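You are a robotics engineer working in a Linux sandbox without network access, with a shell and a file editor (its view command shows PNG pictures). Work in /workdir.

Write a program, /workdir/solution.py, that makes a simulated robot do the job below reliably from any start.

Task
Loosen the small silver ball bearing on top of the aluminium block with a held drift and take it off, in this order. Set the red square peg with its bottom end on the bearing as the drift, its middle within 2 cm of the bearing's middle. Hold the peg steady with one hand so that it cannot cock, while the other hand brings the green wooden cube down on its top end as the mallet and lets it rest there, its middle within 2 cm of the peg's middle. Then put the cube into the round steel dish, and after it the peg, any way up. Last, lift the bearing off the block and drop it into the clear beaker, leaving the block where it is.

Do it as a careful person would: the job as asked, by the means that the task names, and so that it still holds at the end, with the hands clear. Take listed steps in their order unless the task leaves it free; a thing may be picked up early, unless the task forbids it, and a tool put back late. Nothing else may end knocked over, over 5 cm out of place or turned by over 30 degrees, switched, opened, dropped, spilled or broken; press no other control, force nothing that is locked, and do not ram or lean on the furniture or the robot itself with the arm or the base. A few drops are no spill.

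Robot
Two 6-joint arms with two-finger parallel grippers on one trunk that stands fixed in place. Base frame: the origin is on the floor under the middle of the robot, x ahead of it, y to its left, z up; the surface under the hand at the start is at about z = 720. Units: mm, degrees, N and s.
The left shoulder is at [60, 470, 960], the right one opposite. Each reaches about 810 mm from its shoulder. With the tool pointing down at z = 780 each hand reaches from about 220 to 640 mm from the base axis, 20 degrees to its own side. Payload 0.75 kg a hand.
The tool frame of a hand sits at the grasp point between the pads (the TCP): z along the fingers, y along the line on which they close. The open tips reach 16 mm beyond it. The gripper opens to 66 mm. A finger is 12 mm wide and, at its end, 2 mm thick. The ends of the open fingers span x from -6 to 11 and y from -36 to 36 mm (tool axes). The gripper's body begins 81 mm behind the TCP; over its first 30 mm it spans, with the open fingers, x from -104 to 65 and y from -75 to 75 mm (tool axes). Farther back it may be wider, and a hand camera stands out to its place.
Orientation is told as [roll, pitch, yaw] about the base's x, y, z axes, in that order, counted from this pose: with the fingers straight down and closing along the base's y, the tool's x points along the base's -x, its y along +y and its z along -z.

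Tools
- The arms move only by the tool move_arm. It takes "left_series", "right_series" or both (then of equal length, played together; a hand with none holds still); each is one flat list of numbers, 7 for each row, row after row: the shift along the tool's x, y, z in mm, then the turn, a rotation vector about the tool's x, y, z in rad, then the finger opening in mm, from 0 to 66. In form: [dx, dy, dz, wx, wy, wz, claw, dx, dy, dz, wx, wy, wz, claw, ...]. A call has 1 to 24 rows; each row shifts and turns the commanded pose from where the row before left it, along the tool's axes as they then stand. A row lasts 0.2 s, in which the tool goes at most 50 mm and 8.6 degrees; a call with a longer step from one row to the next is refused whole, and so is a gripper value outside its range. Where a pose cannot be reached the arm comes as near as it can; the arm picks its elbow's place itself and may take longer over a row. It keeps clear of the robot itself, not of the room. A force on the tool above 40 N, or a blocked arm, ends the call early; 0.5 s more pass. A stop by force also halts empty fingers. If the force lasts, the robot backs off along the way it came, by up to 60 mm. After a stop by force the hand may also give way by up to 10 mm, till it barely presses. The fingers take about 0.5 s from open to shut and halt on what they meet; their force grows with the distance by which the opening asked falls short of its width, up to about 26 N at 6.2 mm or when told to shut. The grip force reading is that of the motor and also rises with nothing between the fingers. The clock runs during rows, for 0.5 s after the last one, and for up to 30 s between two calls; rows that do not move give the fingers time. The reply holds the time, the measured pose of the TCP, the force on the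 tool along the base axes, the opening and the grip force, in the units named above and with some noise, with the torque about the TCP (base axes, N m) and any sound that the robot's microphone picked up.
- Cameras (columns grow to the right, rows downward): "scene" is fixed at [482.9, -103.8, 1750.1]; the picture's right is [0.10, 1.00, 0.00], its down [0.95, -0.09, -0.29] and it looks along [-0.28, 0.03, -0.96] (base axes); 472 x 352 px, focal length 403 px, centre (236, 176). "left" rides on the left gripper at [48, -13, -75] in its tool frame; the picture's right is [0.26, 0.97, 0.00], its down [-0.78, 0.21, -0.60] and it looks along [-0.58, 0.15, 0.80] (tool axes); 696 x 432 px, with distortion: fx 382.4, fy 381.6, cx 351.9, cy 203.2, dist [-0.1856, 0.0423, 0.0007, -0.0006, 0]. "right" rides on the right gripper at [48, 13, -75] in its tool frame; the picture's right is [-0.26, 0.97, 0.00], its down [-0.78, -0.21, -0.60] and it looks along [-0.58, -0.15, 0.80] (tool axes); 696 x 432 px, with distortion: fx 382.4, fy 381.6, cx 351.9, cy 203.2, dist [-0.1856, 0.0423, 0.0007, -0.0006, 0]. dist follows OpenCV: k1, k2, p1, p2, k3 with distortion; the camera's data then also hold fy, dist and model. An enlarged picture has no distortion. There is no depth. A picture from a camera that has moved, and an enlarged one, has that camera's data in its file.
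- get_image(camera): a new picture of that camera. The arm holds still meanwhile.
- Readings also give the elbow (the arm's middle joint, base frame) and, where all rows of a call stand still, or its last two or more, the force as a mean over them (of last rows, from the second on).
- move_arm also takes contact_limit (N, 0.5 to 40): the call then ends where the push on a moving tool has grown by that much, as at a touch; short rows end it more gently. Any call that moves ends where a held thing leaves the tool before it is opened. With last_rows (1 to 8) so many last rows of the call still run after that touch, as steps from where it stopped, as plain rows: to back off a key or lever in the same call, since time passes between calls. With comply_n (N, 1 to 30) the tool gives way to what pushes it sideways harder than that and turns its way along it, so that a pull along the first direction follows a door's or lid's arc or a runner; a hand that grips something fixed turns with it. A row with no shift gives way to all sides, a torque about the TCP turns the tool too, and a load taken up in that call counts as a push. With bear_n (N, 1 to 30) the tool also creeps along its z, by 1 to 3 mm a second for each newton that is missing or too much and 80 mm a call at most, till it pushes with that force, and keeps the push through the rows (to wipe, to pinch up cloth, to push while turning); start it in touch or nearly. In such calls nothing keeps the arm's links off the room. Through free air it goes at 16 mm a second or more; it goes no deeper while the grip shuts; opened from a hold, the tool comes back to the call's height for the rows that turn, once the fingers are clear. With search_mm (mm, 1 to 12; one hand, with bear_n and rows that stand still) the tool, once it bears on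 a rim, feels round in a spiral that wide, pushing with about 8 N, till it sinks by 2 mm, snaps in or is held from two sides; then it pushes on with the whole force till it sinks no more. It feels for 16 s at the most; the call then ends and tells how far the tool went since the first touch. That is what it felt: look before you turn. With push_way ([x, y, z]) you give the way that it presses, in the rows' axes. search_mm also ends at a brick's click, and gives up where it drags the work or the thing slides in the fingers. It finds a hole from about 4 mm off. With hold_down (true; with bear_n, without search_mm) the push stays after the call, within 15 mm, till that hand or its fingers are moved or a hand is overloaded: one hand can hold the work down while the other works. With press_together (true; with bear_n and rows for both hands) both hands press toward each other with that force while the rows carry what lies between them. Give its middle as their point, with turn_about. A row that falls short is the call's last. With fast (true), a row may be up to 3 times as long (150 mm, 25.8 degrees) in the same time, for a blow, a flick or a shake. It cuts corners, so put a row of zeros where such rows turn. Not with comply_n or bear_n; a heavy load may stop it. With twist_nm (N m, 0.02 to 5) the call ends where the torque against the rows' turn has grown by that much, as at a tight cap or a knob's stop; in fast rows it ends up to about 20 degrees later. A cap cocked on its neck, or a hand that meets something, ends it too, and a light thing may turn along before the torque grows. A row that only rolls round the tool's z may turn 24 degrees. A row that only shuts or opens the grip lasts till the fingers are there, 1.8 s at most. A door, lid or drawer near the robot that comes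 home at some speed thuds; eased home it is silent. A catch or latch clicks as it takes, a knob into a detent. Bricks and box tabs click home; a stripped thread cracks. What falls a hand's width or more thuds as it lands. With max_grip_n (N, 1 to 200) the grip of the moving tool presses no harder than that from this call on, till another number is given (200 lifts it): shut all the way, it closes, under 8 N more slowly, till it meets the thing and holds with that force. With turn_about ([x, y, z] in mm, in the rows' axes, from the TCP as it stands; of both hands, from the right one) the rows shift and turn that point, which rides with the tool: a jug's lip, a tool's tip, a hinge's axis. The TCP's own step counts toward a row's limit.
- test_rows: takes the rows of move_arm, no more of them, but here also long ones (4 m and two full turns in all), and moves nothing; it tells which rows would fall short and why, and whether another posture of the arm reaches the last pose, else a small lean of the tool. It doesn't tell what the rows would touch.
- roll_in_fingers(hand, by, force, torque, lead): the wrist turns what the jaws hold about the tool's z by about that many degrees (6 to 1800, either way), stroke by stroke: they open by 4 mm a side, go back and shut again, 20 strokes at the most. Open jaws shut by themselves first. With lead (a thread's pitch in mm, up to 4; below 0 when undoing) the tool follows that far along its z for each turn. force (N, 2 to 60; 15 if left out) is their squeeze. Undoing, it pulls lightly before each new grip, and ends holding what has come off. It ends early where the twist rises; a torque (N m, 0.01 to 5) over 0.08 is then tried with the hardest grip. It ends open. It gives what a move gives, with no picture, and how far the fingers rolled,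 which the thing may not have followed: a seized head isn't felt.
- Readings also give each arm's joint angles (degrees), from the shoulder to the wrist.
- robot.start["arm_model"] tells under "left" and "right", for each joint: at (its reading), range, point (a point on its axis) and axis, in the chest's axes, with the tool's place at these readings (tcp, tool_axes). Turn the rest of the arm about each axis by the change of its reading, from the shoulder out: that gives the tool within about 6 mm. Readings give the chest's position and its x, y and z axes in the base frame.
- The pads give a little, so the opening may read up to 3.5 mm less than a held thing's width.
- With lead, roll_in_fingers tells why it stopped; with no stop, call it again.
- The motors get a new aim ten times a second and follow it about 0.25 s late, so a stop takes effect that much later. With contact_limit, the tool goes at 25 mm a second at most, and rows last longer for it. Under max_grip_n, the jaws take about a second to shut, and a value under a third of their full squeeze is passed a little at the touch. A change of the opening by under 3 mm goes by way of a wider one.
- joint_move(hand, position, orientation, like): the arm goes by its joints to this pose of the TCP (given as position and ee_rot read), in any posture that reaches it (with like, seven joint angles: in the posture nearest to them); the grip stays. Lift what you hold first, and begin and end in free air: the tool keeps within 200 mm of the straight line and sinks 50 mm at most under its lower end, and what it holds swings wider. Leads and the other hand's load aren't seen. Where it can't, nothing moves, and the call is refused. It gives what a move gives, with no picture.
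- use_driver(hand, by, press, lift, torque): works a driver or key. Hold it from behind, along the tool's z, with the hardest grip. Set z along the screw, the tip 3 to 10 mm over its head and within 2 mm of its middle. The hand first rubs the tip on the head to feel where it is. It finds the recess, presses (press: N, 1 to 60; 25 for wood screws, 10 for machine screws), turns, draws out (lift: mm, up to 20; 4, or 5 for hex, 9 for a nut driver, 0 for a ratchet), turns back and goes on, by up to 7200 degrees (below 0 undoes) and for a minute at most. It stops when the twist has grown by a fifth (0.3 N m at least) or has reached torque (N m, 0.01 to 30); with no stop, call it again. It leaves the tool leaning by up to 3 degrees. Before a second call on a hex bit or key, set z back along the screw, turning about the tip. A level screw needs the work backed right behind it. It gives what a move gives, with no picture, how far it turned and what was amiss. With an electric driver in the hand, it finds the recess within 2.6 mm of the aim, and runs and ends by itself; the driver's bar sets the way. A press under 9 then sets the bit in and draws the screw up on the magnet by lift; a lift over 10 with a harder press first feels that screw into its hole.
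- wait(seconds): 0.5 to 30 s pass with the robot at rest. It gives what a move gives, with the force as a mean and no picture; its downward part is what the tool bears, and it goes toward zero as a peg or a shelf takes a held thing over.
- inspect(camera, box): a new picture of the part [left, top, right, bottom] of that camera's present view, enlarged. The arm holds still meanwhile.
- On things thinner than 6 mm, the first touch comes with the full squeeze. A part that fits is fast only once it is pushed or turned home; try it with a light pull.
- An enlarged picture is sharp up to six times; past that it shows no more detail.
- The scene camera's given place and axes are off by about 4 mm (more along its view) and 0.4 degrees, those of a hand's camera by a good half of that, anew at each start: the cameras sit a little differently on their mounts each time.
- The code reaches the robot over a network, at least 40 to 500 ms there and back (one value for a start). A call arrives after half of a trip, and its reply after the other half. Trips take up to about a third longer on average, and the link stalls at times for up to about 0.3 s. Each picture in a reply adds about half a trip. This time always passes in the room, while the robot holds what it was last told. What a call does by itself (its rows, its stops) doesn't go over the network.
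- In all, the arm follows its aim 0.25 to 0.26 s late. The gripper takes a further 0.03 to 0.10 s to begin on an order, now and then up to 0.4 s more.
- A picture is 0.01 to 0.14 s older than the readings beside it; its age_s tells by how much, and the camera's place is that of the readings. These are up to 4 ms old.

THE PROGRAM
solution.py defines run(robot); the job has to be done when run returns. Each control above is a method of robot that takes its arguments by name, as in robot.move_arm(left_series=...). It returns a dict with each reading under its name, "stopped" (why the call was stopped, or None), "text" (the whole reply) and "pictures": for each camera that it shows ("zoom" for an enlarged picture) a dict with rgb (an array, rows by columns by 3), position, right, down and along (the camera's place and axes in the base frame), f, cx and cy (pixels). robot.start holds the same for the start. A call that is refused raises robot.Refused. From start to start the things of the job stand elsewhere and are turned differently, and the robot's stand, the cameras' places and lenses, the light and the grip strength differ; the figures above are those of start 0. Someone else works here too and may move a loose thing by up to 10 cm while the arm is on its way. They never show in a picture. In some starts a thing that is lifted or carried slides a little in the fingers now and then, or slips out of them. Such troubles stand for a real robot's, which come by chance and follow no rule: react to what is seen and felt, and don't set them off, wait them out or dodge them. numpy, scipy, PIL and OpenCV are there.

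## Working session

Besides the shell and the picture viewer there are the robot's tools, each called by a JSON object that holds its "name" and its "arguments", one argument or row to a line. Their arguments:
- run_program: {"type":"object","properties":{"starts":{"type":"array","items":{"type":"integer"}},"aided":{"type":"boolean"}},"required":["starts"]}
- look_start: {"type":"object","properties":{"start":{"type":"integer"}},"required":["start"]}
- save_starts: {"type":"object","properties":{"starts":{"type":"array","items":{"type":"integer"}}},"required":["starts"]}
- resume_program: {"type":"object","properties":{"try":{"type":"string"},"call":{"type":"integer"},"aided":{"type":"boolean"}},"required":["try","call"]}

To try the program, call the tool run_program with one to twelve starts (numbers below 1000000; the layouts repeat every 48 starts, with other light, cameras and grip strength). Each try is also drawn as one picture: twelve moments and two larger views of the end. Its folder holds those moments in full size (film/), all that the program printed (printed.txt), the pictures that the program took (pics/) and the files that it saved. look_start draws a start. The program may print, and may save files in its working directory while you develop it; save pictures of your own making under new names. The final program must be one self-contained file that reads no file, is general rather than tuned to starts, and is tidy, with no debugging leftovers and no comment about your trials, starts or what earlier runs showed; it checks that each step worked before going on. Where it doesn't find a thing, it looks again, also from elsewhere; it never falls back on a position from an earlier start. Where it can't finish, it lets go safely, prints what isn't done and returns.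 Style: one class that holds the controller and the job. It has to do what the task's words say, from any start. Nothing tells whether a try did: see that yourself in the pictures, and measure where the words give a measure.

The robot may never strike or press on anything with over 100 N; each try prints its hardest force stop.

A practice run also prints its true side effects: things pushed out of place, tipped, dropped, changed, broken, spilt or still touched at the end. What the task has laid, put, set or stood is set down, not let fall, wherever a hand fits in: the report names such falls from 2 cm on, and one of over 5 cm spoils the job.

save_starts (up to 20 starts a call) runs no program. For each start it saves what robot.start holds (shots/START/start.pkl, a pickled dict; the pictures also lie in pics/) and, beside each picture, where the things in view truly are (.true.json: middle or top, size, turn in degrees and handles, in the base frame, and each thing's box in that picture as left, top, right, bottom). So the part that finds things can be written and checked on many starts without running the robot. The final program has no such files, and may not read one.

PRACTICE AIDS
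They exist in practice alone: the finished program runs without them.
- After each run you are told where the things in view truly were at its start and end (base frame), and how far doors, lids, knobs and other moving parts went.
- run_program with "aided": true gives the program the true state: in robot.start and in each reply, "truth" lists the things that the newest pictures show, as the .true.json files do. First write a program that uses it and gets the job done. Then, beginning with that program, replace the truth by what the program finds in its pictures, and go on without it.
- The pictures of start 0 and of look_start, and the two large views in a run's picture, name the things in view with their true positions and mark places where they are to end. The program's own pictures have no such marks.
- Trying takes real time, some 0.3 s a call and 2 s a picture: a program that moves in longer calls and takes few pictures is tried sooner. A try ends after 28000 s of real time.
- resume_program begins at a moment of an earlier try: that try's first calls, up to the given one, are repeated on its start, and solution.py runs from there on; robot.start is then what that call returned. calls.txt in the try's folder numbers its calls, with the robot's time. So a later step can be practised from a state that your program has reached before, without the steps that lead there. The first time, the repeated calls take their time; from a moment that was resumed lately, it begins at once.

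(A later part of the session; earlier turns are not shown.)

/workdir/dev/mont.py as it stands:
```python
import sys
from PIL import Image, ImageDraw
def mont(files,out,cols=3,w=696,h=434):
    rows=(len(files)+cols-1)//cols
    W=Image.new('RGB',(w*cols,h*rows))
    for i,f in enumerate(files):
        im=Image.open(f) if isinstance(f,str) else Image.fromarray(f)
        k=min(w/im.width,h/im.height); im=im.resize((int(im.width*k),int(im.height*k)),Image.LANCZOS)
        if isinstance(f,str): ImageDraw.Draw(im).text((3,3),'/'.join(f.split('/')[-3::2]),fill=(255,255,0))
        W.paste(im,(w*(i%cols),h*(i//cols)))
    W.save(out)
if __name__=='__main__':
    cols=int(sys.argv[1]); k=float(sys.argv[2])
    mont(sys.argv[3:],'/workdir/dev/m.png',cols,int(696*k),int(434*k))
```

```bash
cd /workdir; cat mk.sh; cat dev/debug_tail.py; cat dev/tplan.py; ls runs/012_start97 runs/012_start97/film | head -60
```

```text
#!/bin/sh
cd /workdir; cat job.py dev/debug_tail.py $1 > solution.py; python3 -m py_compile solution.py


# ======================================================= development wrapper
import time as _time, pickle as _pickle, traceback as _tb, copy as _copy
np.set_printoptions(precision=1, suppress=True, linewidth=200)
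_NAMES={'square peg':'peg','wooden cube':'cube','aluminium block':'block','ball bearing':'bearing','steel parts dish':'dish','lab beaker':'beaker'}
class _Spy:
    def __init__(s,r): s._r=r; s.n=0; s.t=0; s.truth={}; s.start=r.start; s.Refused=r.Refused
    def __getattr__(s,k):
        f=getattr(s._r,k)
        def g(**kw):
            s.n+=1; r=f(**kw); s.t=r.get('time_s',s.t); s.last=r
            if r.get('pictures'): s.truth={_NAMES[t['name']]:t for t in r.get('truth',[]) if t['name'] in _NAMES}
            if r.get('stopped'): print('   STOP',k,r['stopped'],r['text'][:300].replace('\n',' | '))
            return r
        return g
class Debug(Job):
    def __init__(s,robot):
        super().__init__(_Spy(robot)); s.states={}; s.notes=[]; s.canvas=None
    def p(s,*a): print(f'[{s.robot.n} {s.robot.t:.0f}s]',*a)
    def photograph(s,camera,box=None):
        v=super().photograph(camera,box); v.n=s.robot.n; v.canvas=v.rgb.copy(); s.view=v
        s.states[v.n]=_copy.deepcopy({k:getattr(s,k) for k in('q','width','load','holder','base','mean','cov','opening')}); s.states[v.n]['camera']=camera; s.states[v.n]['truth']=s.robot.truth
        return v
    def match(s,view,name,guesses,spread):
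        f=super().match(view,name,guesses,spread); s.fit=f; return f
    def recognise(s,view,name,play=np.zeros(6)):
        s.fit=None; r=super().recognise(view,name,play); f=s.fit
        if r is not None: s.notes.append(f"{name[:4]}{'' if r else '!'}"+(f" {f.quality:.2f}/{f.surprise:.0f}" if f else ''))
        if f and hasattr(view,'canvas'):
            for p in f.edges.pixels: cv2.circle(view.canvas,(int(p[0]*16),int(p[1]*16)),18,(0,255,255) if r else (255,0,255),-1,cv2.LINE_AA,4)
        return r
    def errs(s):
        o=''
        for n,t in s.robot.truth.items():
            if n in s.base and n in('peg','cube','bearing'): o+=f" {n[:2]}{(s.where(n)[:3,3]-t['centre']).round().astype(int)}"+(f"t{t['tilt']}" if t.get('tilt') else '')
        return o
    def look(s,hand,aim=None):
        s.notes=[]; r=super().look(hand,aim); s.p('look',hand[0],aim or '','|',', '.join(s.notes),'|',s.errs(), ('grip '+str(s.estimate(s.load[hand])[:3,3])+str(Rotation.from_matrix(s.estimate(s.load[hand])[:3,:3]).as_euler('zxy',degrees=True)[2:])) if s.load[hand] else '')
        im=s.view.canvas; cv2.putText(im,f'{s.view.n} {hand[0]} {aim or ""}',(5,425),0,.8,(255,255,0),2); cv2.imwrite(f'look_{s.view.n:03d}.jpg',im[...,::-1]); return r
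    def glance(s):
        s.notes=[]
        try: super().glance()
        finally:
            if '!' in ''.join(s.notes): s.p('glance',', '.join(s.notes))
    def find(s,camera,name):
        n=s.robot.n; r=super().find(camera,name); s.p('find',camera,name,r and s.where(name)[:3,3],s.robot.n-n,'pics',f'{s.fit.quality:.2f}' if s.fit else ''); return r
    def reach(s,hand,T,within=1.2):
        n=s.robot.n; super().reach(hand,T,within); d=difference(s.tool(hand),T)
        if s.robot.n-n>2 or abs(d[2])>2: s.p('  reach',s.robot.n-n,d[:3])
    def lower(s,hand,T):
        n=s.robot.n
        try: super().lower(hand,T)
        finally: s.p('  lower',s.robot.n-n,difference(s.tool(hand),T),s.robot.last.get(hand+'_ft_force'))
    def grasp(s,hand,name,T):
        s.p('GRASP',hand,name,T[:3,3],f'tilt {np.degrees(np.arctan2(-T[2,0],-T[2,2])):.0f} q',s.solve(hand,T).round())
        super().grasp(hand,name,T); s.p('  width',s.width[hand],'force',s.robot.last[hand+'_grasp_force'])
    def put(s,hand,target):
        s.p('PUT',hand,s.load[hand],target); n=s.load[hand]; super().put(hand,target)
        if target in SIZE: s.p('  off',s.where(n)[:3,3]-s.where(target)[:3,3],{k:(t['centre'],t.get('tilt')) for k,t in s.robot.truth.items() if k in(n,target)})
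def run(robot):
    j=Debug(robot); t0=_time.process_time()
    try: j.run()
    except Exception: _tb.print_exc(); print(_tb.format_exc())
    print('cpu',round(_time.process_time()-t0),'offsets',j.mean[j.slot['left','joints']],j.mean[j.slot['right','joints']])
    _pickle.dump(j.states,open('states.pkl','wb'))
import sys,pickle,time; sys.path[:0]=['/workdir','/workdir/dev']
import numpy as np
from job import *
from fit0 import truth
np.set_printoptions(precision=0,suppress=True,linewidth=200)
class R:
    Refused=KeyError
    def __init__(s,st): s.start=st
    def wait(s,seconds): return None
class Sim(Job):
    def read(s,r):
        if r: super().read(r)
    def swing(s,h,q): s.q[h]=q
    def follow(s,h,path,pace,start=None):
        s.q[h]=path[-1].copy(); s.len+=np.linalg.norm(np.diff(s.tool(h,path)[:,:3,3],axis=0),axis=1).sum(); s.n+=1
        s.minq=np.minimum(s.minq,[path[:,2].min(),path[:,4].min()])
    def lower(s,h,T): s.q[h]=s.solve(h,T)
    def set_fingers(s,h,o):
        s.opening[h]=o[-1]; s.width[h]=o[-1]
        if o[-1]==0: s.width[h]=SIZE[s.cur][0]-1
    def look(s,h,aim=None): return dict.fromkeys(SIZE,True)
    def glance(s): pass
    def still_there(s,*a): return True
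    def survey(s): pass
    def desc(s,h,touch):
        T=s.tool(h); t=np.degrees(np.arctan2(-T[2,0],-T[2,2])); q=s.q[h]
        return f"{h[0]}{t:.0f}/{s.clearance(h,q[None],*s.burden(h),touch=touch)[0]:.0f}/{strain(q):.1f}"
    def grasp(s,h,name,T):
        s.cur=name; super().grasp(h,name,T); s.width[h],w=APPROACH_OPENING[name],s.width[h]
        s.out.append(name[:2]+':'+s.desc(h,(name,'table')+(('block',) if name=='bearing' else ()))); s.width[h]=w
    def detach(s,h,target):
        s.out.append('>'+target[:3]+':'+s.desc(h,(target,'block','table') if target not in WALL else ('table',))+(f' d{815-s.where("bearing")[2,3]:.0f}' if target=='beaker' else '')); super().detach(h,target)
def make(k,edit=None):
    j=Sim(R(pickle.load(open(f'/workdir/shots/{k}/start.pkl','rb')))); j.out=[]; j.len=0; j.n=0; j.minq=np.array([99,99])
    tr=truth(k)
    if edit: edit(tr)
    for n,T in tr.items(): j.restart(n,T,[1]*6)
    return j
if __name__=='__main__':
  for k in eval(sys.argv[1]):
    j=make(k); t0=time.time()
    for h in HANDS: j.swing(h,arm_joints(h,lookout(h)))
    try: j.work(); e=''
    except RuntimeError as x: e=str(x)
    print(k,' '.join(j.out),f'{j.len/1000:.1f}m {j.n} {time.time()-t0:.0f}s',j.minq,e,flush=True)
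runs/012_start97:
calls.txt
film
film.png
look_014.jpg
look_015.jpg
look_021.jpg
look_024.jpg
look_026.jpg
look_029.jpg
look_035.jpg
look_037.jpg
look_042.jpg
look_044.jpg
look_053.jpg
look_056.jpg
look_059.jpg
look_061.jpg
look_080.jpg
look_081.jpg
look_085.jpg
look_088.jpg
look_092.jpg
look_094.jpg
look_098.jpg
look_100.jpg
look_104.jpg
look_106.jpg
look_109.jpg
look_113.jpg
look_115.jpg
look_121.jpg
look_123.jpg
look_125.jpg
look_130.jpg
look_132.jpg
look_135.jpg
look_138.jpg
look_142.jpg
look_144.jpg
look_150.jpg
look_153.jpg
look_157.jpg
look_160.jpg
look_164.jpg
look_179.jpg
look_180.jpg
look_185.jpg
look_187.jpg
look_191.jpg
look_194.jpg
look_200.jpg
look_203.jpg
look_209.jpg
look_219.jpg
look_220.jpg
look_224.jpg
look_226.jpg
look_232.jpg
look_235.jpg
```

```bash
cd /workdir; cut -c1-230 runs/012_start97/printed.txt | head -120; cat shots/1/pics/000_scene.true.json 2>/dev/null | head -c 2500; ls shots/1 shots/1/pics
```

```text
[4 5s] find scene dish [ 311.2 -147.6  741. ] 2 pics 0.78
[6 5s] find scene beaker [351.7  28.3 767.5] 2 pics 0.86
[8 5s] find scene block [473.7  -1.3 743. ] 2 pics 0.83
[10 5s] find scene peg [533.3 157.3 757.5] 2 pics 0.89
[12 5s] find scene cube [ 577.3 -295.2  740. ] 2 pics 0.84
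[13 5s] find scene bearing [474.   -1.3 769.5] 1 pics 0.83
[14 5s] look l  | fing 0.71/2, cube 0.74/4, peg 0.83/4, dish 0.51/0, bloc 0.74/2, beak! 0.43/2 |  pe[ 6 -3  1] be[ 5 -3  0] cu[ 5 -5  0] 
[15 5s] look r  | fing 0.93/2, cube 0.82/5, peg 0.85/2, dish 0.59/2, bloc 0.75/3, beak! 0.48/2 |  pe[ 7 -2  1] be[ 6 -2  0] cu[ 7 -4  0] 
[15 5s] GRASP left peg [531.8 153.3 787.9] tilt 35 q [ 46.  55.  64. -40.  65. 102.]
[20 33s] glance cube 0.76/3, dish! 0.48/2, dish 0.79/0, bloc 0.79/4, beak 0.79/1
[21 33s] look l peg | fing 0.85/0, peg 0.90/6 |  pe[ 8 -2  1] be[ 7 -2  0] cu[ 8 -4  0] 
[24 39s] look l peg | fing 0.74/0, peg 0.89/2 |  pe[ 9 -2  1] be[ 8 -2  0] cu[ 8 -4  0] 
[26 43s] look l peg | fing 0.83/0, peg 0.85/1 |  pe[ 8 -1  1] be[ 7 -2  0] cu[ 7 -4  0] 
[27 46s]   width 23.0 force 30.4
[29 49s] look l  | peg 0.83/1 |  pe[ 9 -1  0] be[ 7 -2  0] cu[ 7 -4  0] grip [14.1  0.1 25.9][-144.2]
[29 49s] PUT left peg bearing
[34 63s] glance cube 0.77/3, dish! 0.47/2, dish 0.78/0, bloc 0.82/5, beak 0.82/1
[35 63s] look l bearing | peg 0.84/0, dish! 0.47/1, bloc 0.62/1, beak 0.58/5, bear 0.77/1 |  pe[ 6 -3  0]t15 be[ 7 -2  1] cu[ 7 -4  0] grip [14.1  0.1 25.9][-144.7]
[37 70s] look l bearing | peg 0.82/0, dish! 0.47/1 |  pe[ 7 -3  1] be[ 7 -2  1] cu[ 7 -4  0] grip [14.   0.2 25.9][-144.4]
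[41 78s]   lower 3 [ 0.6  1.5 -0.  -0.1  0.2  0.2] [-0.1, 0.7, 7.0]
[42 78s] look l  | peg 0.82/0, dish! 0.39/1 |  pe[ 7 -3  1] be[ 7 -2  1] cu[ 7 -4  0] grip [14.   0.2 25.9][-144.3]
[44 82s] look l peg | fing 0.93/0, cube 0.75/1, dish! 0.44/1, peg 0.86/1 |  pe[ 6 -3  1] be[ 7 -2  1] cu[ 7 -5  0] 
[44 82s]   off [ 0.4  1.3 41.1] {'peg': ([471.0, 2.0, 810.0], 0), 'bearing': ([470.0, 0.0, 769.0], 0)}
[49 94s] GRASP left peg [477.2   9.1 811.7] tilt 60 q [  35.   51.   78.   83.   47. -116.]
[52 100s] glance cube 0.77/3, dish! 0.48/2, dish 0.79/0, beak 0.79/1
[53 100s] look l peg | fing 0.84/0, cube 0.80/3, bloc 0.67/1, beak 0.66/2, peg 0.83/2 |  pe[ 6 -3  0] be[ 7 -2  1] cu[ 8 -5  0] 
[56 109s] look l peg | fing 0.80/1, cube 0.77/2, dish! 0.47/3, peg 0.86/1 |  pe[ 6 -2  1] be[ 7 -2  1] cu[ 8 -6  0] 
[59 114s] look l peg | fing 0.82/0, cube 0.76/1, peg 0.87/0 |  pe[ 6 -2  1] be[ 7 -2  1] cu[ 8 -6  0] 
[60 117s]   width 23.1 force 30.7
[61 117s] look l peg | cube 0.75/3, peg 0.79/3 |  pe[ 6 -2  1] be[ 7 -3  1] cu[ 8 -6  0] 
[61 117s] GRASP right cube [ 580.2 -302.   756.7] tilt 30 q [ 10.  49.  80.  39.  46. -96.]
[67 123s] find scene cube [ 520.9 -322.   740. ] 3 pics 0.79
[67 123s] glance cube! 0.00/0, cube! 0.00/0, cube 0.79/0
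Setback: the cube has been moved.
[80 146s] look l  | fing 0.75/1, cube 0.72/4, peg 0.81/4, dish 0.54/0, bloc 0.74/1, beak! 0.42/0 |  pe[ 6 -1  1] be[ 7 -1  1] cu[ 6 -6  0] 
[81 146s] look r  | fing 0.92/0, cube 0.82/2, peg 0.63/1, dish 0.58/1, bloc 0.69/4, beak 0.52/0 |  pe[ 6 -1  1] be[ 7 -1  1] cu[ 6 -6  0] 
[81 146s] GRASP left peg [477.2   9.3 811.8] tilt 60 q [  35.   51.   78.   83.   46. -116.]
[84 157s] glance cube 0.79/3, dish! 0.47/2, dish 0.76/0, beak 0.79/1
[85 157s] look l peg | fing 0.83/0, cube 0.79/2, bloc 0.71/1, beak 0.65/3, peg 0.86/2 |  pe[ 6 -2  1] be[ 7 -2  1] cu[ 6 -7  0] 
[88 165s] look l peg | fing 0.79/1, dish! 0.49/3, peg 0.87/1 |  pe[ 6 -2  1] be[ 7 -2  1] cu[ 6 -7  0] 
[91 171s]   reach 3 [ 0.5 -0.9  0.8]
[92 171s] look l peg | fing 0.83/1, peg 0.87/1 |  pe[ 6 -2  1] be[ 7 -1  1] cu[ 6 -7  0] 
[93 175s]   width 22.9 force 29.8
[94 175s] look l peg | peg! 0.80/26, peg 0.80/2 |  pe[ 7 -2  0] be[ 7 -1  1] cu[ 6 -7  0] 
[94 175s] GRASP right cube [ 519.2 -326.5  756.6] tilt 30 q [   8.   40.  100.   47.   38. -107.]
[97 180s] glance cube 0.78/4, peg 0.85/1, dish! 0.47/3, dish 0.77/1, bloc 0.74/2, beak 0.79/1
[98 180s] look r cube | fing 0.94/0, peg 0.86/3, bloc 0.70/4, cube 0.86/0 |  pe[ 7 -1  0] be[ 7 -1  1] cu[ 8 -6  0] 
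[100 185s] look r cube | fing 0.92/0, peg 0.85/7, bloc 0.63/4, cube 0.81/7 |  pe[ 7 -1  0] be[8 0 1] cu[ 8 -4  0] 
[103 192s]   reach 3 [ 3.  -1.1  2.7]
[104 192s] look r cube | fing 0.93/0, peg 0.87/3, bloc 0.66/2, bear! 0.36/2, cube 0.75/3 |  pe[ 7 -2  0] be[8 0 1] cu[ 8 -4  0] 
[106 194s] look r cube | fing 0.93/0, peg 0.88/1, bloc 0.71/1, bear! 0.39/3, cube 0.76/2 |  pe[ 7 -2  0] be[8 0 1] cu[ 8 -4  0] 
[107 198s]   width 39.0 force 31.1
[109 200s] look r  | cube 0.72/1 |  pe[ 7 -2  0] be[8 0 1] cu[ 9 -3  0] grip [ 5.3 -0.1 16.6][-148.8]
[109 200s] PUT right cube peg
[113 210s] look r peg | cube! 0.13/2, cube 0.76/9, peg 0.81/9 |  pe[ 7 -1  0] be[8 0 1] cu[8 0 0]t1 grip [14.6 -0.1 34.9][-151.1]
[115 216s] look r peg | cube 0.76/0 |  pe[ 7 -1  0] be[8 0 1] cu[ 8 -2  2]t2 grip [14.5 -0.1 35.2][-151.1]
[120 224s]   lower 4 [ 1.3  0.9 -0.8  0.3 -0.3  0. ] [7.4, 7.2, 10.0]
[121 224s] look r  | cube 0.77/1 |  pe[ 7 -2  2] be[8 0 1] cu[ 8 -1  1] grip [14.1 -0.2 35.4][-152.2]
[123 228s] look r cube | fing! 0.28/0, cube 0.79/3 |  pe[ 6 -2  1] be[6 0 1] cu[ 9 -2  1] 
[123 228s]   off [ 2.3  0.4 57.5] {'peg': ([475.0, 2.0, 811.0], 0), 'cube': ([475.0, 2.0, 868.0], 0)}
[125 231s] look r cube | fing! 0.27/0, cube 0.79/2 |  pe[ 6 -2  1] be[6 0 1] cu[ 9 -2  1] 
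[125 231s] GRASP right cube [481.7  -3.4 886.1] tilt 30 q [ 46.  41.  66.  11.  44. -22.]
[130 240s] look r cube | fing! 0.31/0, cube 0.83/1 |  pe[ 6 -2  1] be[6 0 1] cu[ 9 -2  0] 
[132 243s] look r cube | fing! 0.26/0, cube 0.83/2 |  pe[ 7 -2  1] be[6 0 1] cu[ 9 -2  0] 
[134 248s]   reach 2 [-1.   0.3 -2.5]
[135 248s] look r cube | fing! 0.25/0, cube 0.82/3 |  pe[ 7 -1  1] be[6 0 1] cu[ 9 -2  0] 
[136 251s]   width 39.2 force 30.7
[138 254s] look r  | cube 0.75/1 |  pe[ 6 -1  2] be[7 0 1] cu[ 8 -3  2] grip [ 1.6 -0.1 13.6][-148.8]
[138 254s] PUT right cube dish
[142 263s] look r dish | cube 0.77/22, bloc 0.57/8, dish 0.79/1 |  pe[ 6 -2  2] be[7 0 1] cu[6 1 1]t36 grip [ 4.4 -0.1 17.2][-147.2]
[144 270s] look r dish | cube 0.79/1, bloc 0.69/6 |  pe[ 6 -2  1] be[7 0 1] cu[7 3 0]t1 grip [ 4.4 -0.1 18.1][-147.3]
[147 276s]   reach 3 [1.9 1.7 2.7]
[149 280s]   lower 2 [ 2.6  4.4 11.6  1.  -0.2 -0.7] [-11.3, -13.6, 29.3]
[150 280s] look r  | cube 0.83/0, bloc 0.51/0 |  pe[ 7 -2  1] be[7 0 1] cu[ 7  3 -1] grip [ 4.2 -0.1 18.3][-146.9]
[153 284s] look r dish | cube 0.79/0, bloc 0.59/1 |  pe[ 7 -2  1] be[7 0 1] cu[ 7  3 -1]t1 grip [ 4.2 -0.  18.4][-146.5]
[154 286s]   reach 1 [ 0.1 -0.   2.5]
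[156 290s]   lower 2 [ 3.3  5.1 11.5  1.3 -0.1 -0.6] [-11.0, -13.0, 28.9]
[157 290s] look r  | cube 0.82/1, bloc 0.55/1 |  pe[ 7 -2  1] be[7 0 1] cu[6 3 0] grip [ 4.1 -0.  18.3][-145.9]
[160 294s] look r dish | cube 0.80/0, bloc 0.69/2 |  pe[ 7 -2  1] be[7 0 1] cu[ 6  3 -1]t1 grip [ 4.1 -0.  18.2][-145.7]
[161 296s]   reach 1 [-1.   0.1  2.8]
[163 300s]   lower 2 [ 2.9  4.8 11.7  1.1  0.1 -1.1] [-9.2, -10.8, 27.6]
[164 300s] look r  | cube 0.81/0, bloc 0.59/3 |  pe[ 7 -2  1] be[7 0 1] cu[6 3 0] grip [ 4.1 -0.  18.1][-145.2]
Setback: the cube would not settle on the dish.
[179 327s] look l  | fing 0.76/0, peg 0.79/5, dish 0.50/1, bloc 0.76/0, beak! 0.46/0 |  pe[ 7 -2  2] be[ 7 -1  1] cu[ 3 -2  0]t19 
[180 327s] look r  | cube 0.72/1, peg 0.60/2, bloc 0.65/2 |  pe[ 7 -2  2] be[ 7 -1  1] cu[ 4 -2  0]t19 grip [ 4.2 -0.1 18.4][-146.5]
[180 327s] PUT right cube dish
[184 340s] glance peg 0.78/0, dish! 0.38/4, dish 0.79/0, bloc 0.69/1, beak 0.78/1
[185 340s] look r dish | cube 0.76/9, dish 0.73/1 |  pe[ 7 -2  2] be[ 7 -1  1] cu[5 0 0]t35 grip [ 4.7 -0.1 21.2][-146.]
[187 347s] look r dish | cube 0.80/2, bloc 0.60/4 |  pe[ 7 -2  2] be[ 7 -1  1] cu[7 3 0]t1 grip [ 4.3 -0.1 22.2][-146.6]
[188 350s]   reach 1 [-0.2  0.3  2.4]
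[190 353s]   lower 2 [ 3.4  4.2 11.3  1.  -0.4 -0.4] [-6.1, -8.7, 25.0]
[191 353s] look r  | cube 0.81/1, bloc 0.58/0 |  pe[ 7 -2  2] be[ 7 -1  1] cu[ 7  3 -1] grip [ 4.1 -0.  22.5][-146.2]
[194 357s] look r dish | cube 0.80/3, bloc 0.64/5 |  pe[ 6 -2  2] be[ 7 -1  1] cu[ 6  4 -1]t2 grip [ 5.2 -0.  23.6][-145.]
[197 363s]   reach 3 [1.  0.6 2. ]
[199 366s]   lower 2 [ 2.3  3.7 10.7  0.8 -0.4 -0. ] [-10.4, -13.6, 28.6]
[200 366s] look r  | cube 0.82/1, bloc 0.57/1 |  pe[ 6 -2  2] be[ 7 -1  1] cu[ 7  3 -1] grip [ 5.   0.  23.7][-144.7]
[203 370s] look r dish | cube 0.80/0, bloc 0.70/4 |  pe[ 6 -2  2] be[ 7 -1  1] cu[ 7  3 -1]t1 grip [ 5.   0.1 23.7][-144.7]
[206 375s]   reach 3 [0.7 1.6 2.1]
[208 379s]   lower 2 [ 2.6  3.2 10.4  1.1 -0.  -0.6] [-14.6, -10.6, 27.5]
[209 379s] look r  | cube 0.80/1, bloc 0.70/2 |  pe[ 6 -2  2] be[ 7 -1  1] cu[ 7  5 -1] grip [ 4.9  0.1 23.7][-144.2]
Setback: the cube would not settle on the dish.
[219 392s] look l  | fing 0.76/0, peg 0.80/5, dish! 0.47/0, bloc 0.77/1, beak! 0.46/1 |  pe[ 6 -3  2] be[ 7 -1  1] cu[ 4 -3  1]t20 
[220 392s] look r  | cube 0.74/1, peg 0.64/2, bloc 0.70/1 |  pe[ 6 -3  2] be[ 7 -1  1] cu[ 4 -3  1]t20 grip [ 5.2  0.1 24. ][-145.6]
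[220 392s] PUT right cube dish
[224 403s] look r dish | cube 0.78/11, bloc 0.67/2, beak 0.69/4, dish 0.71/1 |  pe[ 6 -3  2] be[ 7 -1  1] cu[ 5 -1  1]t34 grip [ 5.7  0.  27. ][-145.5]
[226 410s] look r dish | cube! 0.83/45, cube 0.83/2, bloc 0.72/5 |  pe[ 6 -3  2] be[ 7 -1  1] cu[ 6  3 -1]t6 grip [ 9.8 -0.1 33.2][-139.8]
[229 416s]   reach 3 [1.1 1.6 2.1]
[231 419s]   lower 2 [ 1.9  2.8 11.   1.  -0.1 -0.7] [-8.7, -7.8, 26.0]
[232 419s] look r  | cube 0.76/0, dish 0.72/3, bloc 0.63/6 |  pe[ 6 -3  2] be[ 7 -1  1] cu[ 6  3 -1] grip [ 9.6 -0.1 33.3][-140.]
[235 424s] look r dish | cube 0.81/0, bloc 0.63/4 |  pe[ 6 -3  2] be[ 7 -1  1] cu[ 6  3 -1]t1 grip [ 9.6 -0.  33.2][-139.8]
[238 429s]   reach 3 [1.4 1.4 1.4]
[240 432s]   lower 2 [ 2.3  1.9 10.   0.9 -0.2 -0.4] [-11.4, -10.1, 28.5]
[241 432s] look r  | cube 0.77/1, dish 0.74/2, bloc 0.66/4 |  pe[ 6 -3  2] be[ 7 -1  1] cu[ 7  3 -2] grip [ 9.4  0.  33.1][-139.6]
[242 435s]   reach 1 [-1.9 -2.6 -2.1]
[244 437s] look r dish | cube 0.79/0, bloc 0.68/5 |  pe[ 6 -3  2] be[ 6 -1  1] cu[ 6  4 -1]t1 grip [ 9.5  0.1 33.1][-139.7]
[247 442s]   lower 2 [ 1.2  4.6 10.1  1.   0.1 -0.2] [-12.6, -12.7, 25.1]
[248 442s] look r  | cube 0.77/0, bloc 0.69/4 |  pe[ 6 -3  2] be[ 6 -1  1] cu[ 6  5 -2] grip [ 9.4  0.1 33. ][-139.4]
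Setback: the cube would not settle on the dish.
[259 457s] look l  | fing 0.75/0, peg 0.81/4, dish! 0.49/1, bloc 0.76/3, beak! 0.47/1 |  pe[ 6 -3  2] be[ 6 -1  1] cu[ 5 -1  5]t28 
[260 457s] look r  | cube 0.76/22, peg 0.60/2, bloc 0.72/1 |  pe[ 6 -3  2] be[ 6 -1  1] cu[ 4 -3  1]t28 grip [12.8  0.  35.7][-137.7]
{"time_s": 0.0, "things": [{"name": "square peg", "centre": [529.0, 158.0, 757.0], "size": [24.0, 24.0, 75.0], "yaw": -50.0, "tilt": 0, "foot_top_z": [720.0, 795.0], "box": [97, 212, 118, 228]}, {"name": "ball bearing", "centre": [470.0, 0.0, 769.0], "size": [22.0, 22.0, 7.0], "yaw": -90.0, "tilt": 0, "foot_top_z": [766.0, 773.0], "box": [170, 173, 181, 184]}, {"name": "wooden cube", "centre": [573.0, -292.0, 740.0], "size": [40.0, 40.0, 40.0], "yaw": 77.0, "tilt": 0, "foot_top_z": [720.0, 760.0], "box": [211, 45, 233, 73]}, {"name": "steel parts dish", "centre": [308.0, -146.0, 741.0], "size": [150.0, 146.0, 42.0], "yaw": -101.0, "tilt": 0, "foot_top_z": [720.0, 762.0], "box": [242, 142, 311, 207]}, {"name": "lab beaker", "centre": [349.0, 30.0, 767.0], "size": [75.0, 71.0, 95.0], "yaw": -145.0, "tilt": 0, "foot_top_z": [720.0, 815.0], "box": [191, 204, 228, 242]}, {"name": "aluminium block", "centre": [470.0, 0.0, 743.0], "size": [62.0, 50.0, 46.0], "yaw": -90.0, "tilt": 0, "foot_top_z": [720.0, 766.0], "box": [158, 162, 195, 200]}]}shots/1:
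pics
start.pkl

shots/1/pics:
000_left.json
000_left.png
000_left.true.json
000_right.json
000_right.png
000_right.true.json
000_scene.json
000_scene.png
000_scene.true.json
```

View /workdir/runs/012_start97/film.png

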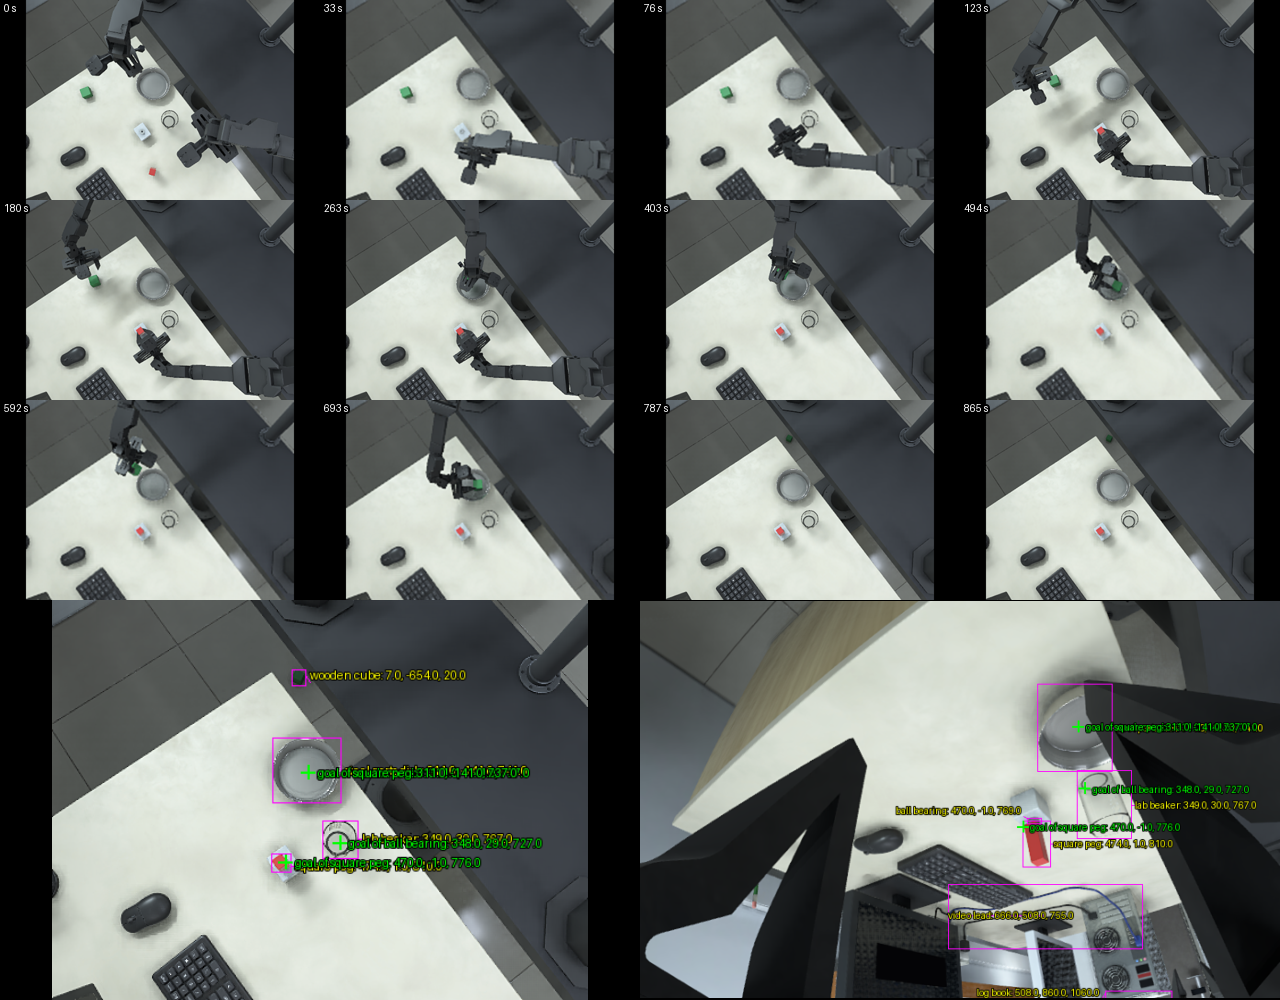

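```bash
cd /workdir; python3 - <<'E'
import pickle
S=pickle.load(open('runs/012_start97/states.pkl','rb'))
for n in (150,157,164,191,200,232,241,248):
    if n in S: print(n,{k:(v['centre'],v.get('foot_top_z'),v.get('tilt')) for k,v in S[n]['truth'].items() if k in('cube','dish')})
E
cut -c1-200 runs/012_start97/printed.txt | sed -n 120,300p | grep -v "^\[.*look l" | head -120
```

```text
150 {'cube': ([300.0, -127.0, 754.0], [734.0, 774.0], 0), 'dish': ([308.0, -146.0, 741.0], [720.0, 762.0], 0)}
157 {'cube': ([301.0, -127.0, 754.0], [734.0, 774.0], 0), 'dish': ([308.0, -145.0, 741.0], [720.0, 762.0], 0)}
164 {'cube': ([301.0, -127.0, 754.0], [734.0, 774.0], 0), 'dish': ([308.0, -145.0, 741.0], [720.0, 762.0], 0)}
191 {'cube': ([301.0, -127.0, 754.0], [734.0, 774.0], 0), 'dish': ([309.0, -145.0, 741.0], [720.0, 762.0], 0)}
200 {'cube': ([300.0, -128.0, 754.0], [734.0, 774.0], 0), 'dish': ([309.0, -145.0, 741.0], [720.0, 762.0], 0)}
232 {'cube': ([300.0, -128.0, 754.0], [734.0, 774.0], 0), 'dish': ([309.0, -144.0, 741.0], [720.0, 762.0], 0)}
241 {'cube': ([300.0, -129.0, 754.0], [734.0, 774.0], 0), 'dish': ([309.0, -144.0, 741.0], [720.0, 762.0], 0)}
248 {'cube': ([300.0, -127.0, 754.0], [734.0, 774.0], 0), 'dish': ([309.0, -144.0, 741.0], [720.0, 762.0], 0)}
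[260 457s] look r  | cube 0.76/22, peg 0.60/2, bloc 0.72/1 |  pe[ 6 -3  2] be[ 6 -1  1] cu[ 4 -3  1]t28 grip [12.8  0.  35.7][-137.7]
[260 457s] PUT right cube dish
[263 468s] look r dish | cube 0.75/3, bloc 0.66/5, beak 0.65/2, dish 0.67/1 |  pe[ 5 -3  2] be[ 7 -1  1] cu[ 5 -1 -1]t38 grip [12.6  0.  36.1][-135.1]
[265 474s] look r dish | cube 0.77/1, bloc 0.65/4 |  pe[ 5 -3  2] be[ 6 -1  1] cu[ 6  3 -1] grip [12.7 -0.  36.4][-135.9]
[268 480s]   lower 2 [ 3.7  4.9 10.5  1.2 -0.3 -0.2] [-10.5, -9.5, 20.8]
[269 480s] look r  | cube 0.77/1, bloc 0.64/5 |  pe[ 5 -3  2] be[ 6 -1  1] cu[ 7  4 -1] grip [12.3  0.  36.4][-135.9]
[272 485s] look r dish | cube 0.74/1, bloc 0.71/5, dish 0.68/2 |  pe[ 5 -3  2] be[ 6 -1  1] cu[ 6  4 -1]t1 grip [12.5  0.1 36.5][-136.8]
[275 490s]   reach 3 [0.3 0.9 0.2]
[277 494s]   lower 2 [ 3.1  3.9  9.5  1.2 -0.2 -0.7] [-13.2, -11.1, 22.9]
[278 494s] look r  | cube 0.75/1, dish 0.66/2, bloc 0.68/4 |  pe[ 5 -3  2] be[ 6 -1  1] cu[ 7  4 -2] grip [12.   0.2 36.4][-137.4]
[281 498s] look r dish | cube 0.80/1, bloc 0.65/5, dish 0.70/3 |  pe[ 5 -3  2] be[ 6 -1  1] cu[ 6  4 -1]t2 grip [11.9  0.2 36.3][-137.]
[284 504s]   lower 2 [ 2.5  3.7 10.2  1.1 -0.2 -0.3] [-13.5, -10.3, 26.0]
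[285 504s] look r  | cube 0.77/1, dish 0.76/2, bloc 0.66/2 |  pe[ 5 -4  2] be[ 6 -1  1] cu[ 6  4 -1] grip [11.4  0.3 36.2][-136.6]
Setback: the cube would not settle on the dish.
[297 519s] look r  | cube 0.77/1, peg 0.64/3, bloc 0.69/1 |  pe[ 5 -4  2] be[ 6 -1  1] cu[ 4 -3  1]t27 grip [11.9  0.3 36.4][-137.8]
[297 519s] PUT right cube dish
[300 530s] look r dish | cube 0.78/2, bloc 0.73/7, beak 0.65/2, dish 0.67/0 |  pe[ 5 -4  2] be[ 6 -1  1] cu[ 6  0 -2]t37 grip [11.5  0.4 36. ][-136.]
[302 536s] look r dish | cube 0.80/0, bloc 0.68/5 |  pe[ 5 -4  2] be[ 6 -1  1] cu[ 6  4 -1] grip [11.5  0.4 35.9][-136.3]
[305 542s]   lower 2 [ 1.7  3.9 10.7  1.   0.2 -0.6] [-12.1, -12.4, 24.1]
[306 542s] look r  | cube 0.77/1, dish 0.67/2, bloc 0.66/5 |  pe[ 5 -4  2] be[ 6 -1  1] cu[ 6  4 -1] grip [11.5  0.5 35.8][-135.7]
[309 547s] look r dish | cube 0.80/0, bloc 0.69/5, dish 0.65/2 |  pe[ 5 -4  2] be[ 6 -1  1] cu[ 6  3 -1] grip [11.6  0.5 35.7][-135.6]
[312 552s]   reach 3 [0.7 1.1 1.3]
[314 556s]   lower 2 [ 3.3  5.6 10.1  1.1 -0.1 -0.5] [-10.9, -12.8, 25.9]
[315 556s] look r  | cube 0.75/1, dish 0.67/2, bloc 0.67/4 |  pe[ 5 -4  2] be[ 6 -1  1] cu[ 5  5 -1] grip [11.6  0.6 35.7][-135.]
[318 560s] look r dish | cube 0.78/1, bloc 0.72/4, dish 0.65/1 |  pe[ 5 -4  2] be[ 6 -1  1] cu[ 6  4 -1]t1 grip [11.6  0.6 35.5][-134.7]
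[321 566s]   lower 2 [ 5.2  5.6 10.5  1.2 -0.2 -0.8] [-10.4, -7.4, 21.9]
[322 566s] look r  | cube 0.74/1, bloc 0.65/3 |  pe[ 5 -4  2] be[ 6 -1  1] cu[ 5  4 -1] grip [11.6  0.7 35.5][-134.2]
Setback: the cube would not settle on the dish.
[334 581s] look r  | cube 0.72/16, peg 0.61/2, bloc 0.73/1 |  pe[ 5 -4  1] be[ 6 -1  1] cu[ 4 -3  0]t33 grip [14.4  0.5 36.3][-132.9]
[334 581s] PUT right cube dish
[337 592s] glance peg 0.78/2, dish! 0.46/4, dish 0.73/0, bloc 0.70/2, beak 0.77/1
[338 592s] look r dish | cube 0.78/5, bloc 0.66/7, beak 0.64/2, dish 0.66/0 |  pe[ 5 -4  1] be[ 6 -1  1] cu[ 5  0 -1]t38 grip [14.2  0.4 36.1][-130.6]
[340 599s] look r dish | cube 0.83/1, beak 0.59/4 |  pe[ 4 -4  1] be[ 6 -1  1] cu[5 1 1]t1 grip [14.2  0.3 36. ][-130.8]
[342 603s]   reach 2 [0.2 0.9 2.8]
[344 607s]   lower 2 [ 1.7  3.3 10.9  1.   0.  -0.3] [-12.7, -12.6, 28.1]
[345 607s] look r  | cube 0.78/1, dish 0.65/0 |  pe[ 5 -4  2] be[ 6 -1  1] cu[ 4  1 -1] grip [13.6  0.4 35.9][-131.]
[346 610s]   reach 1 [2.  0.4 3.1]
[348 611s] look r dish | cube 0.82/0, dish 0.66/2 |  pe[ 4 -4  1] be[ 6 -1  1] cu[4 1 0]t1 grip [13.6  0.4 35.9][-131.]
[351 616s]   reach 3 [1.3 1.4 3. ]
[353 620s]   lower 2 [ 1.4  3.4 11.5  0.9 -0.3 -0.2] [-5.2, -8.6, 27.1]
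[354 620s] look r  | cube 0.79/1 |  pe[ 4 -4  1] be[ 6 -1  1] cu[3 1 0] grip [13.3  0.5 35.9][-131.7]
[357 624s] look r dish | cube 0.82/0, dish 0.63/1 |  pe[ 5 -4  1] be[ 6 -1  1] cu[4 1 0]t1 grip [13.2  0.5 35.8][-131.7]
[359 628s]   reach 2 [0.8 0.4 2.7]
[361 632s]   lower 2 [ 1.6  2.9 11.1  0.8 -0.1 -0.4] [-10.6, -12.4, 29.9]
[362 632s] look r  | cube 0.78/1, dish 0.64/1 |  pe[ 5 -4  2] be[ 6 -1  1] cu[5 2 0] grip [12.7  0.5 35.7][-132.]
Setback: the cube would not settle on the dish.
[374 647s] look r  | cube 0.74/1, peg 0.60/1, bloc 0.76/1 |  pe[ 4 -4  1] be[ 6 -1  1] cu[ 5 -3  1]t32 grip [13.1  0.5 35.9][-133.3]
[374 647s] PUT right cube dish
[377 657s] look r dish | cube 0.77/2, bloc 0.68/5, beak 0.62/1, dish 0.68/0 |  pe[ 4 -4  1] be[ 6 -1  1] cu[ 5  0 -1]t37 grip [12.7  0.5 35.6][-131.6]
[379 664s] look r dish | cube 0.80/14 |  pe[ 4 -4  1] be[ 6 -1  1] cu[5 0 0]t4 grip [15.2  0.4 37.6][-129.8]
[382 669s]   reach 3 [0.1 1.5 2.7]
[384 672s]   lower 2 [ 1.   2.   9.9  1.1 -0.3  0.3] [-12.0, -10.8, 26.8]
[385 672s] look r  | cube 0.78/3, dish 0.57/0 |  pe[ 5 -4  1] be[ 6 -1  1] cu[ 4  1 -1] grip [13.7  0.5 37.5][-130.]
[388 677s] look r dish | cube 0.82/0, dish 0.57/1 |  pe[ 5 -4  1] be[ 6 -1  1] cu[ 4  1 -1]t1 grip [13.5  0.5 37.7][-130.1]
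[389 679s]   reach 1 [-0.1  0.2  2.2]
[391 683s]   lower 2 [ 1.6  2.7 11.1  0.9  0.1 -0.3] [-14.1, -11.5, 24.3]
[392 683s] look r  | cube 0.79/1, dish 0.60/0 |  pe[ 5 -4  1] be[ 6 -1  1] cu[ 5  0 -1] grip [13.3  0.6 37.7][-130.2]
[395 687s] look r dish | cube 0.83/0, dish 0.58/1 |  pe[ 5 -4  1] be[ 6 -1  1] cu[ 4  1 -1]t1 grip [13.3  0.6 37.7][-130.2]
[396 690s]   reach 1 [-1.  -0.5  2.1]
[398 693s]   lower 2 [ 1.5  4.2 11.   0.8  0.1 -0.3] [-13.1, -11.8, 23.8]
[399 693s] look r  | cube 0.79/0, dish 0.60/0 |  pe[ 5 -4  1] be[ 6 -1  1] cu[ 4  1 -1] grip [13.2  0.7 37.7][-130.3]
Setback: the cube would not settle on the dish.
[411 708s] look r  | cube 0.83/9, peg 0.63/2, bloc 0.68/1 |  pe[ 5 -4  1] be[ 6 -1  1] cu[ 4 -3  1]t38 grip [14.9  0.5 37.8][-127.3]
[411 708s] PUT right cube dish
   STOP move_arm stopped in row 18 (right hand): the held thing left the tool; the commanded pose is now the measured one time_s: 717.5 | left_position: [318.4, 469.3, 1038.6] | left_ee_rot: [-1.0, -1
Setback: the right arm was stopped (stopped in row 18 (right hand): the held thing left the tool; the commanded pose is now the measured one).
[415 720s] look r  | cube! 0.00/0, cube! 0.00/2, bloc 0.67/4 |  pe[ 5 -4  1] be[ 6 -1  1] cu[367 388 840]t90 grip [14.9  0.5 37.8][-127.3]
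[428 726s] find scene cube False 7 pics 0.00
[437 737s] find left cube False 7 pics 0.03
[444 737s] find scene cube False 7 pics 0.00
[446 754s] look r  | fing 0.92/2, peg 0.58/1, dish 0.57/1, bloc 0.71/1, beak 0.51/1 |  pe[ 5 -4  1] be[ 6 -1  1] 
[453 754s] find right cube False 7 pics 0.00
[460 754s] find scene cube False 7 pics 0.00
[469 773s] find left cube False 7 pics 0.00
[477 786s] find scene cube False 7 pics 0.00
[479 797s] look r  | fing 0.87/2, peg 0.79/4, dish 0.62/0, bloc 0.59/1, beak 0.58/1 |  pe[ 5 -4  1] be[ 6 -1  1] 
[486 797s] find right cube False 7 pics 0.00
[494 809s] find scene cube False 7 pics 0.00
[503 821s] find left cube False 7 pics 0.00
[511 835s] find scene cube False 7 pics 0.00
[513 846s] look r  | fing 0.86/2, peg 0.80/6, dish! 0.43/7, bloc 0.65/0, beak 0.64/0 |  pe[ 5 -4  1] be[ 6 -1  1] 
[519 846s] find right cube False 6 pics 0.00
[527 859s] find scene cube False 7 pics 0.01
Setback: the cube is nowhere to be seen.
Not done: putting the cube into the dish; putting the peg into the dish; putting the bearing into the beaker
cpu 171 offsets [-0.3  0.2 -0.6  1.1 -1.2 -0.6] [-0.6  0.6 -1.  -0.2  0.5  2.2]
```

```bash
cd /workdir; python3 dev/mont.py 3 0.8 runs/012_start97/look_{109,113,121,142,144,150,224,226,232}.jpg
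```

```text
(no output)
```

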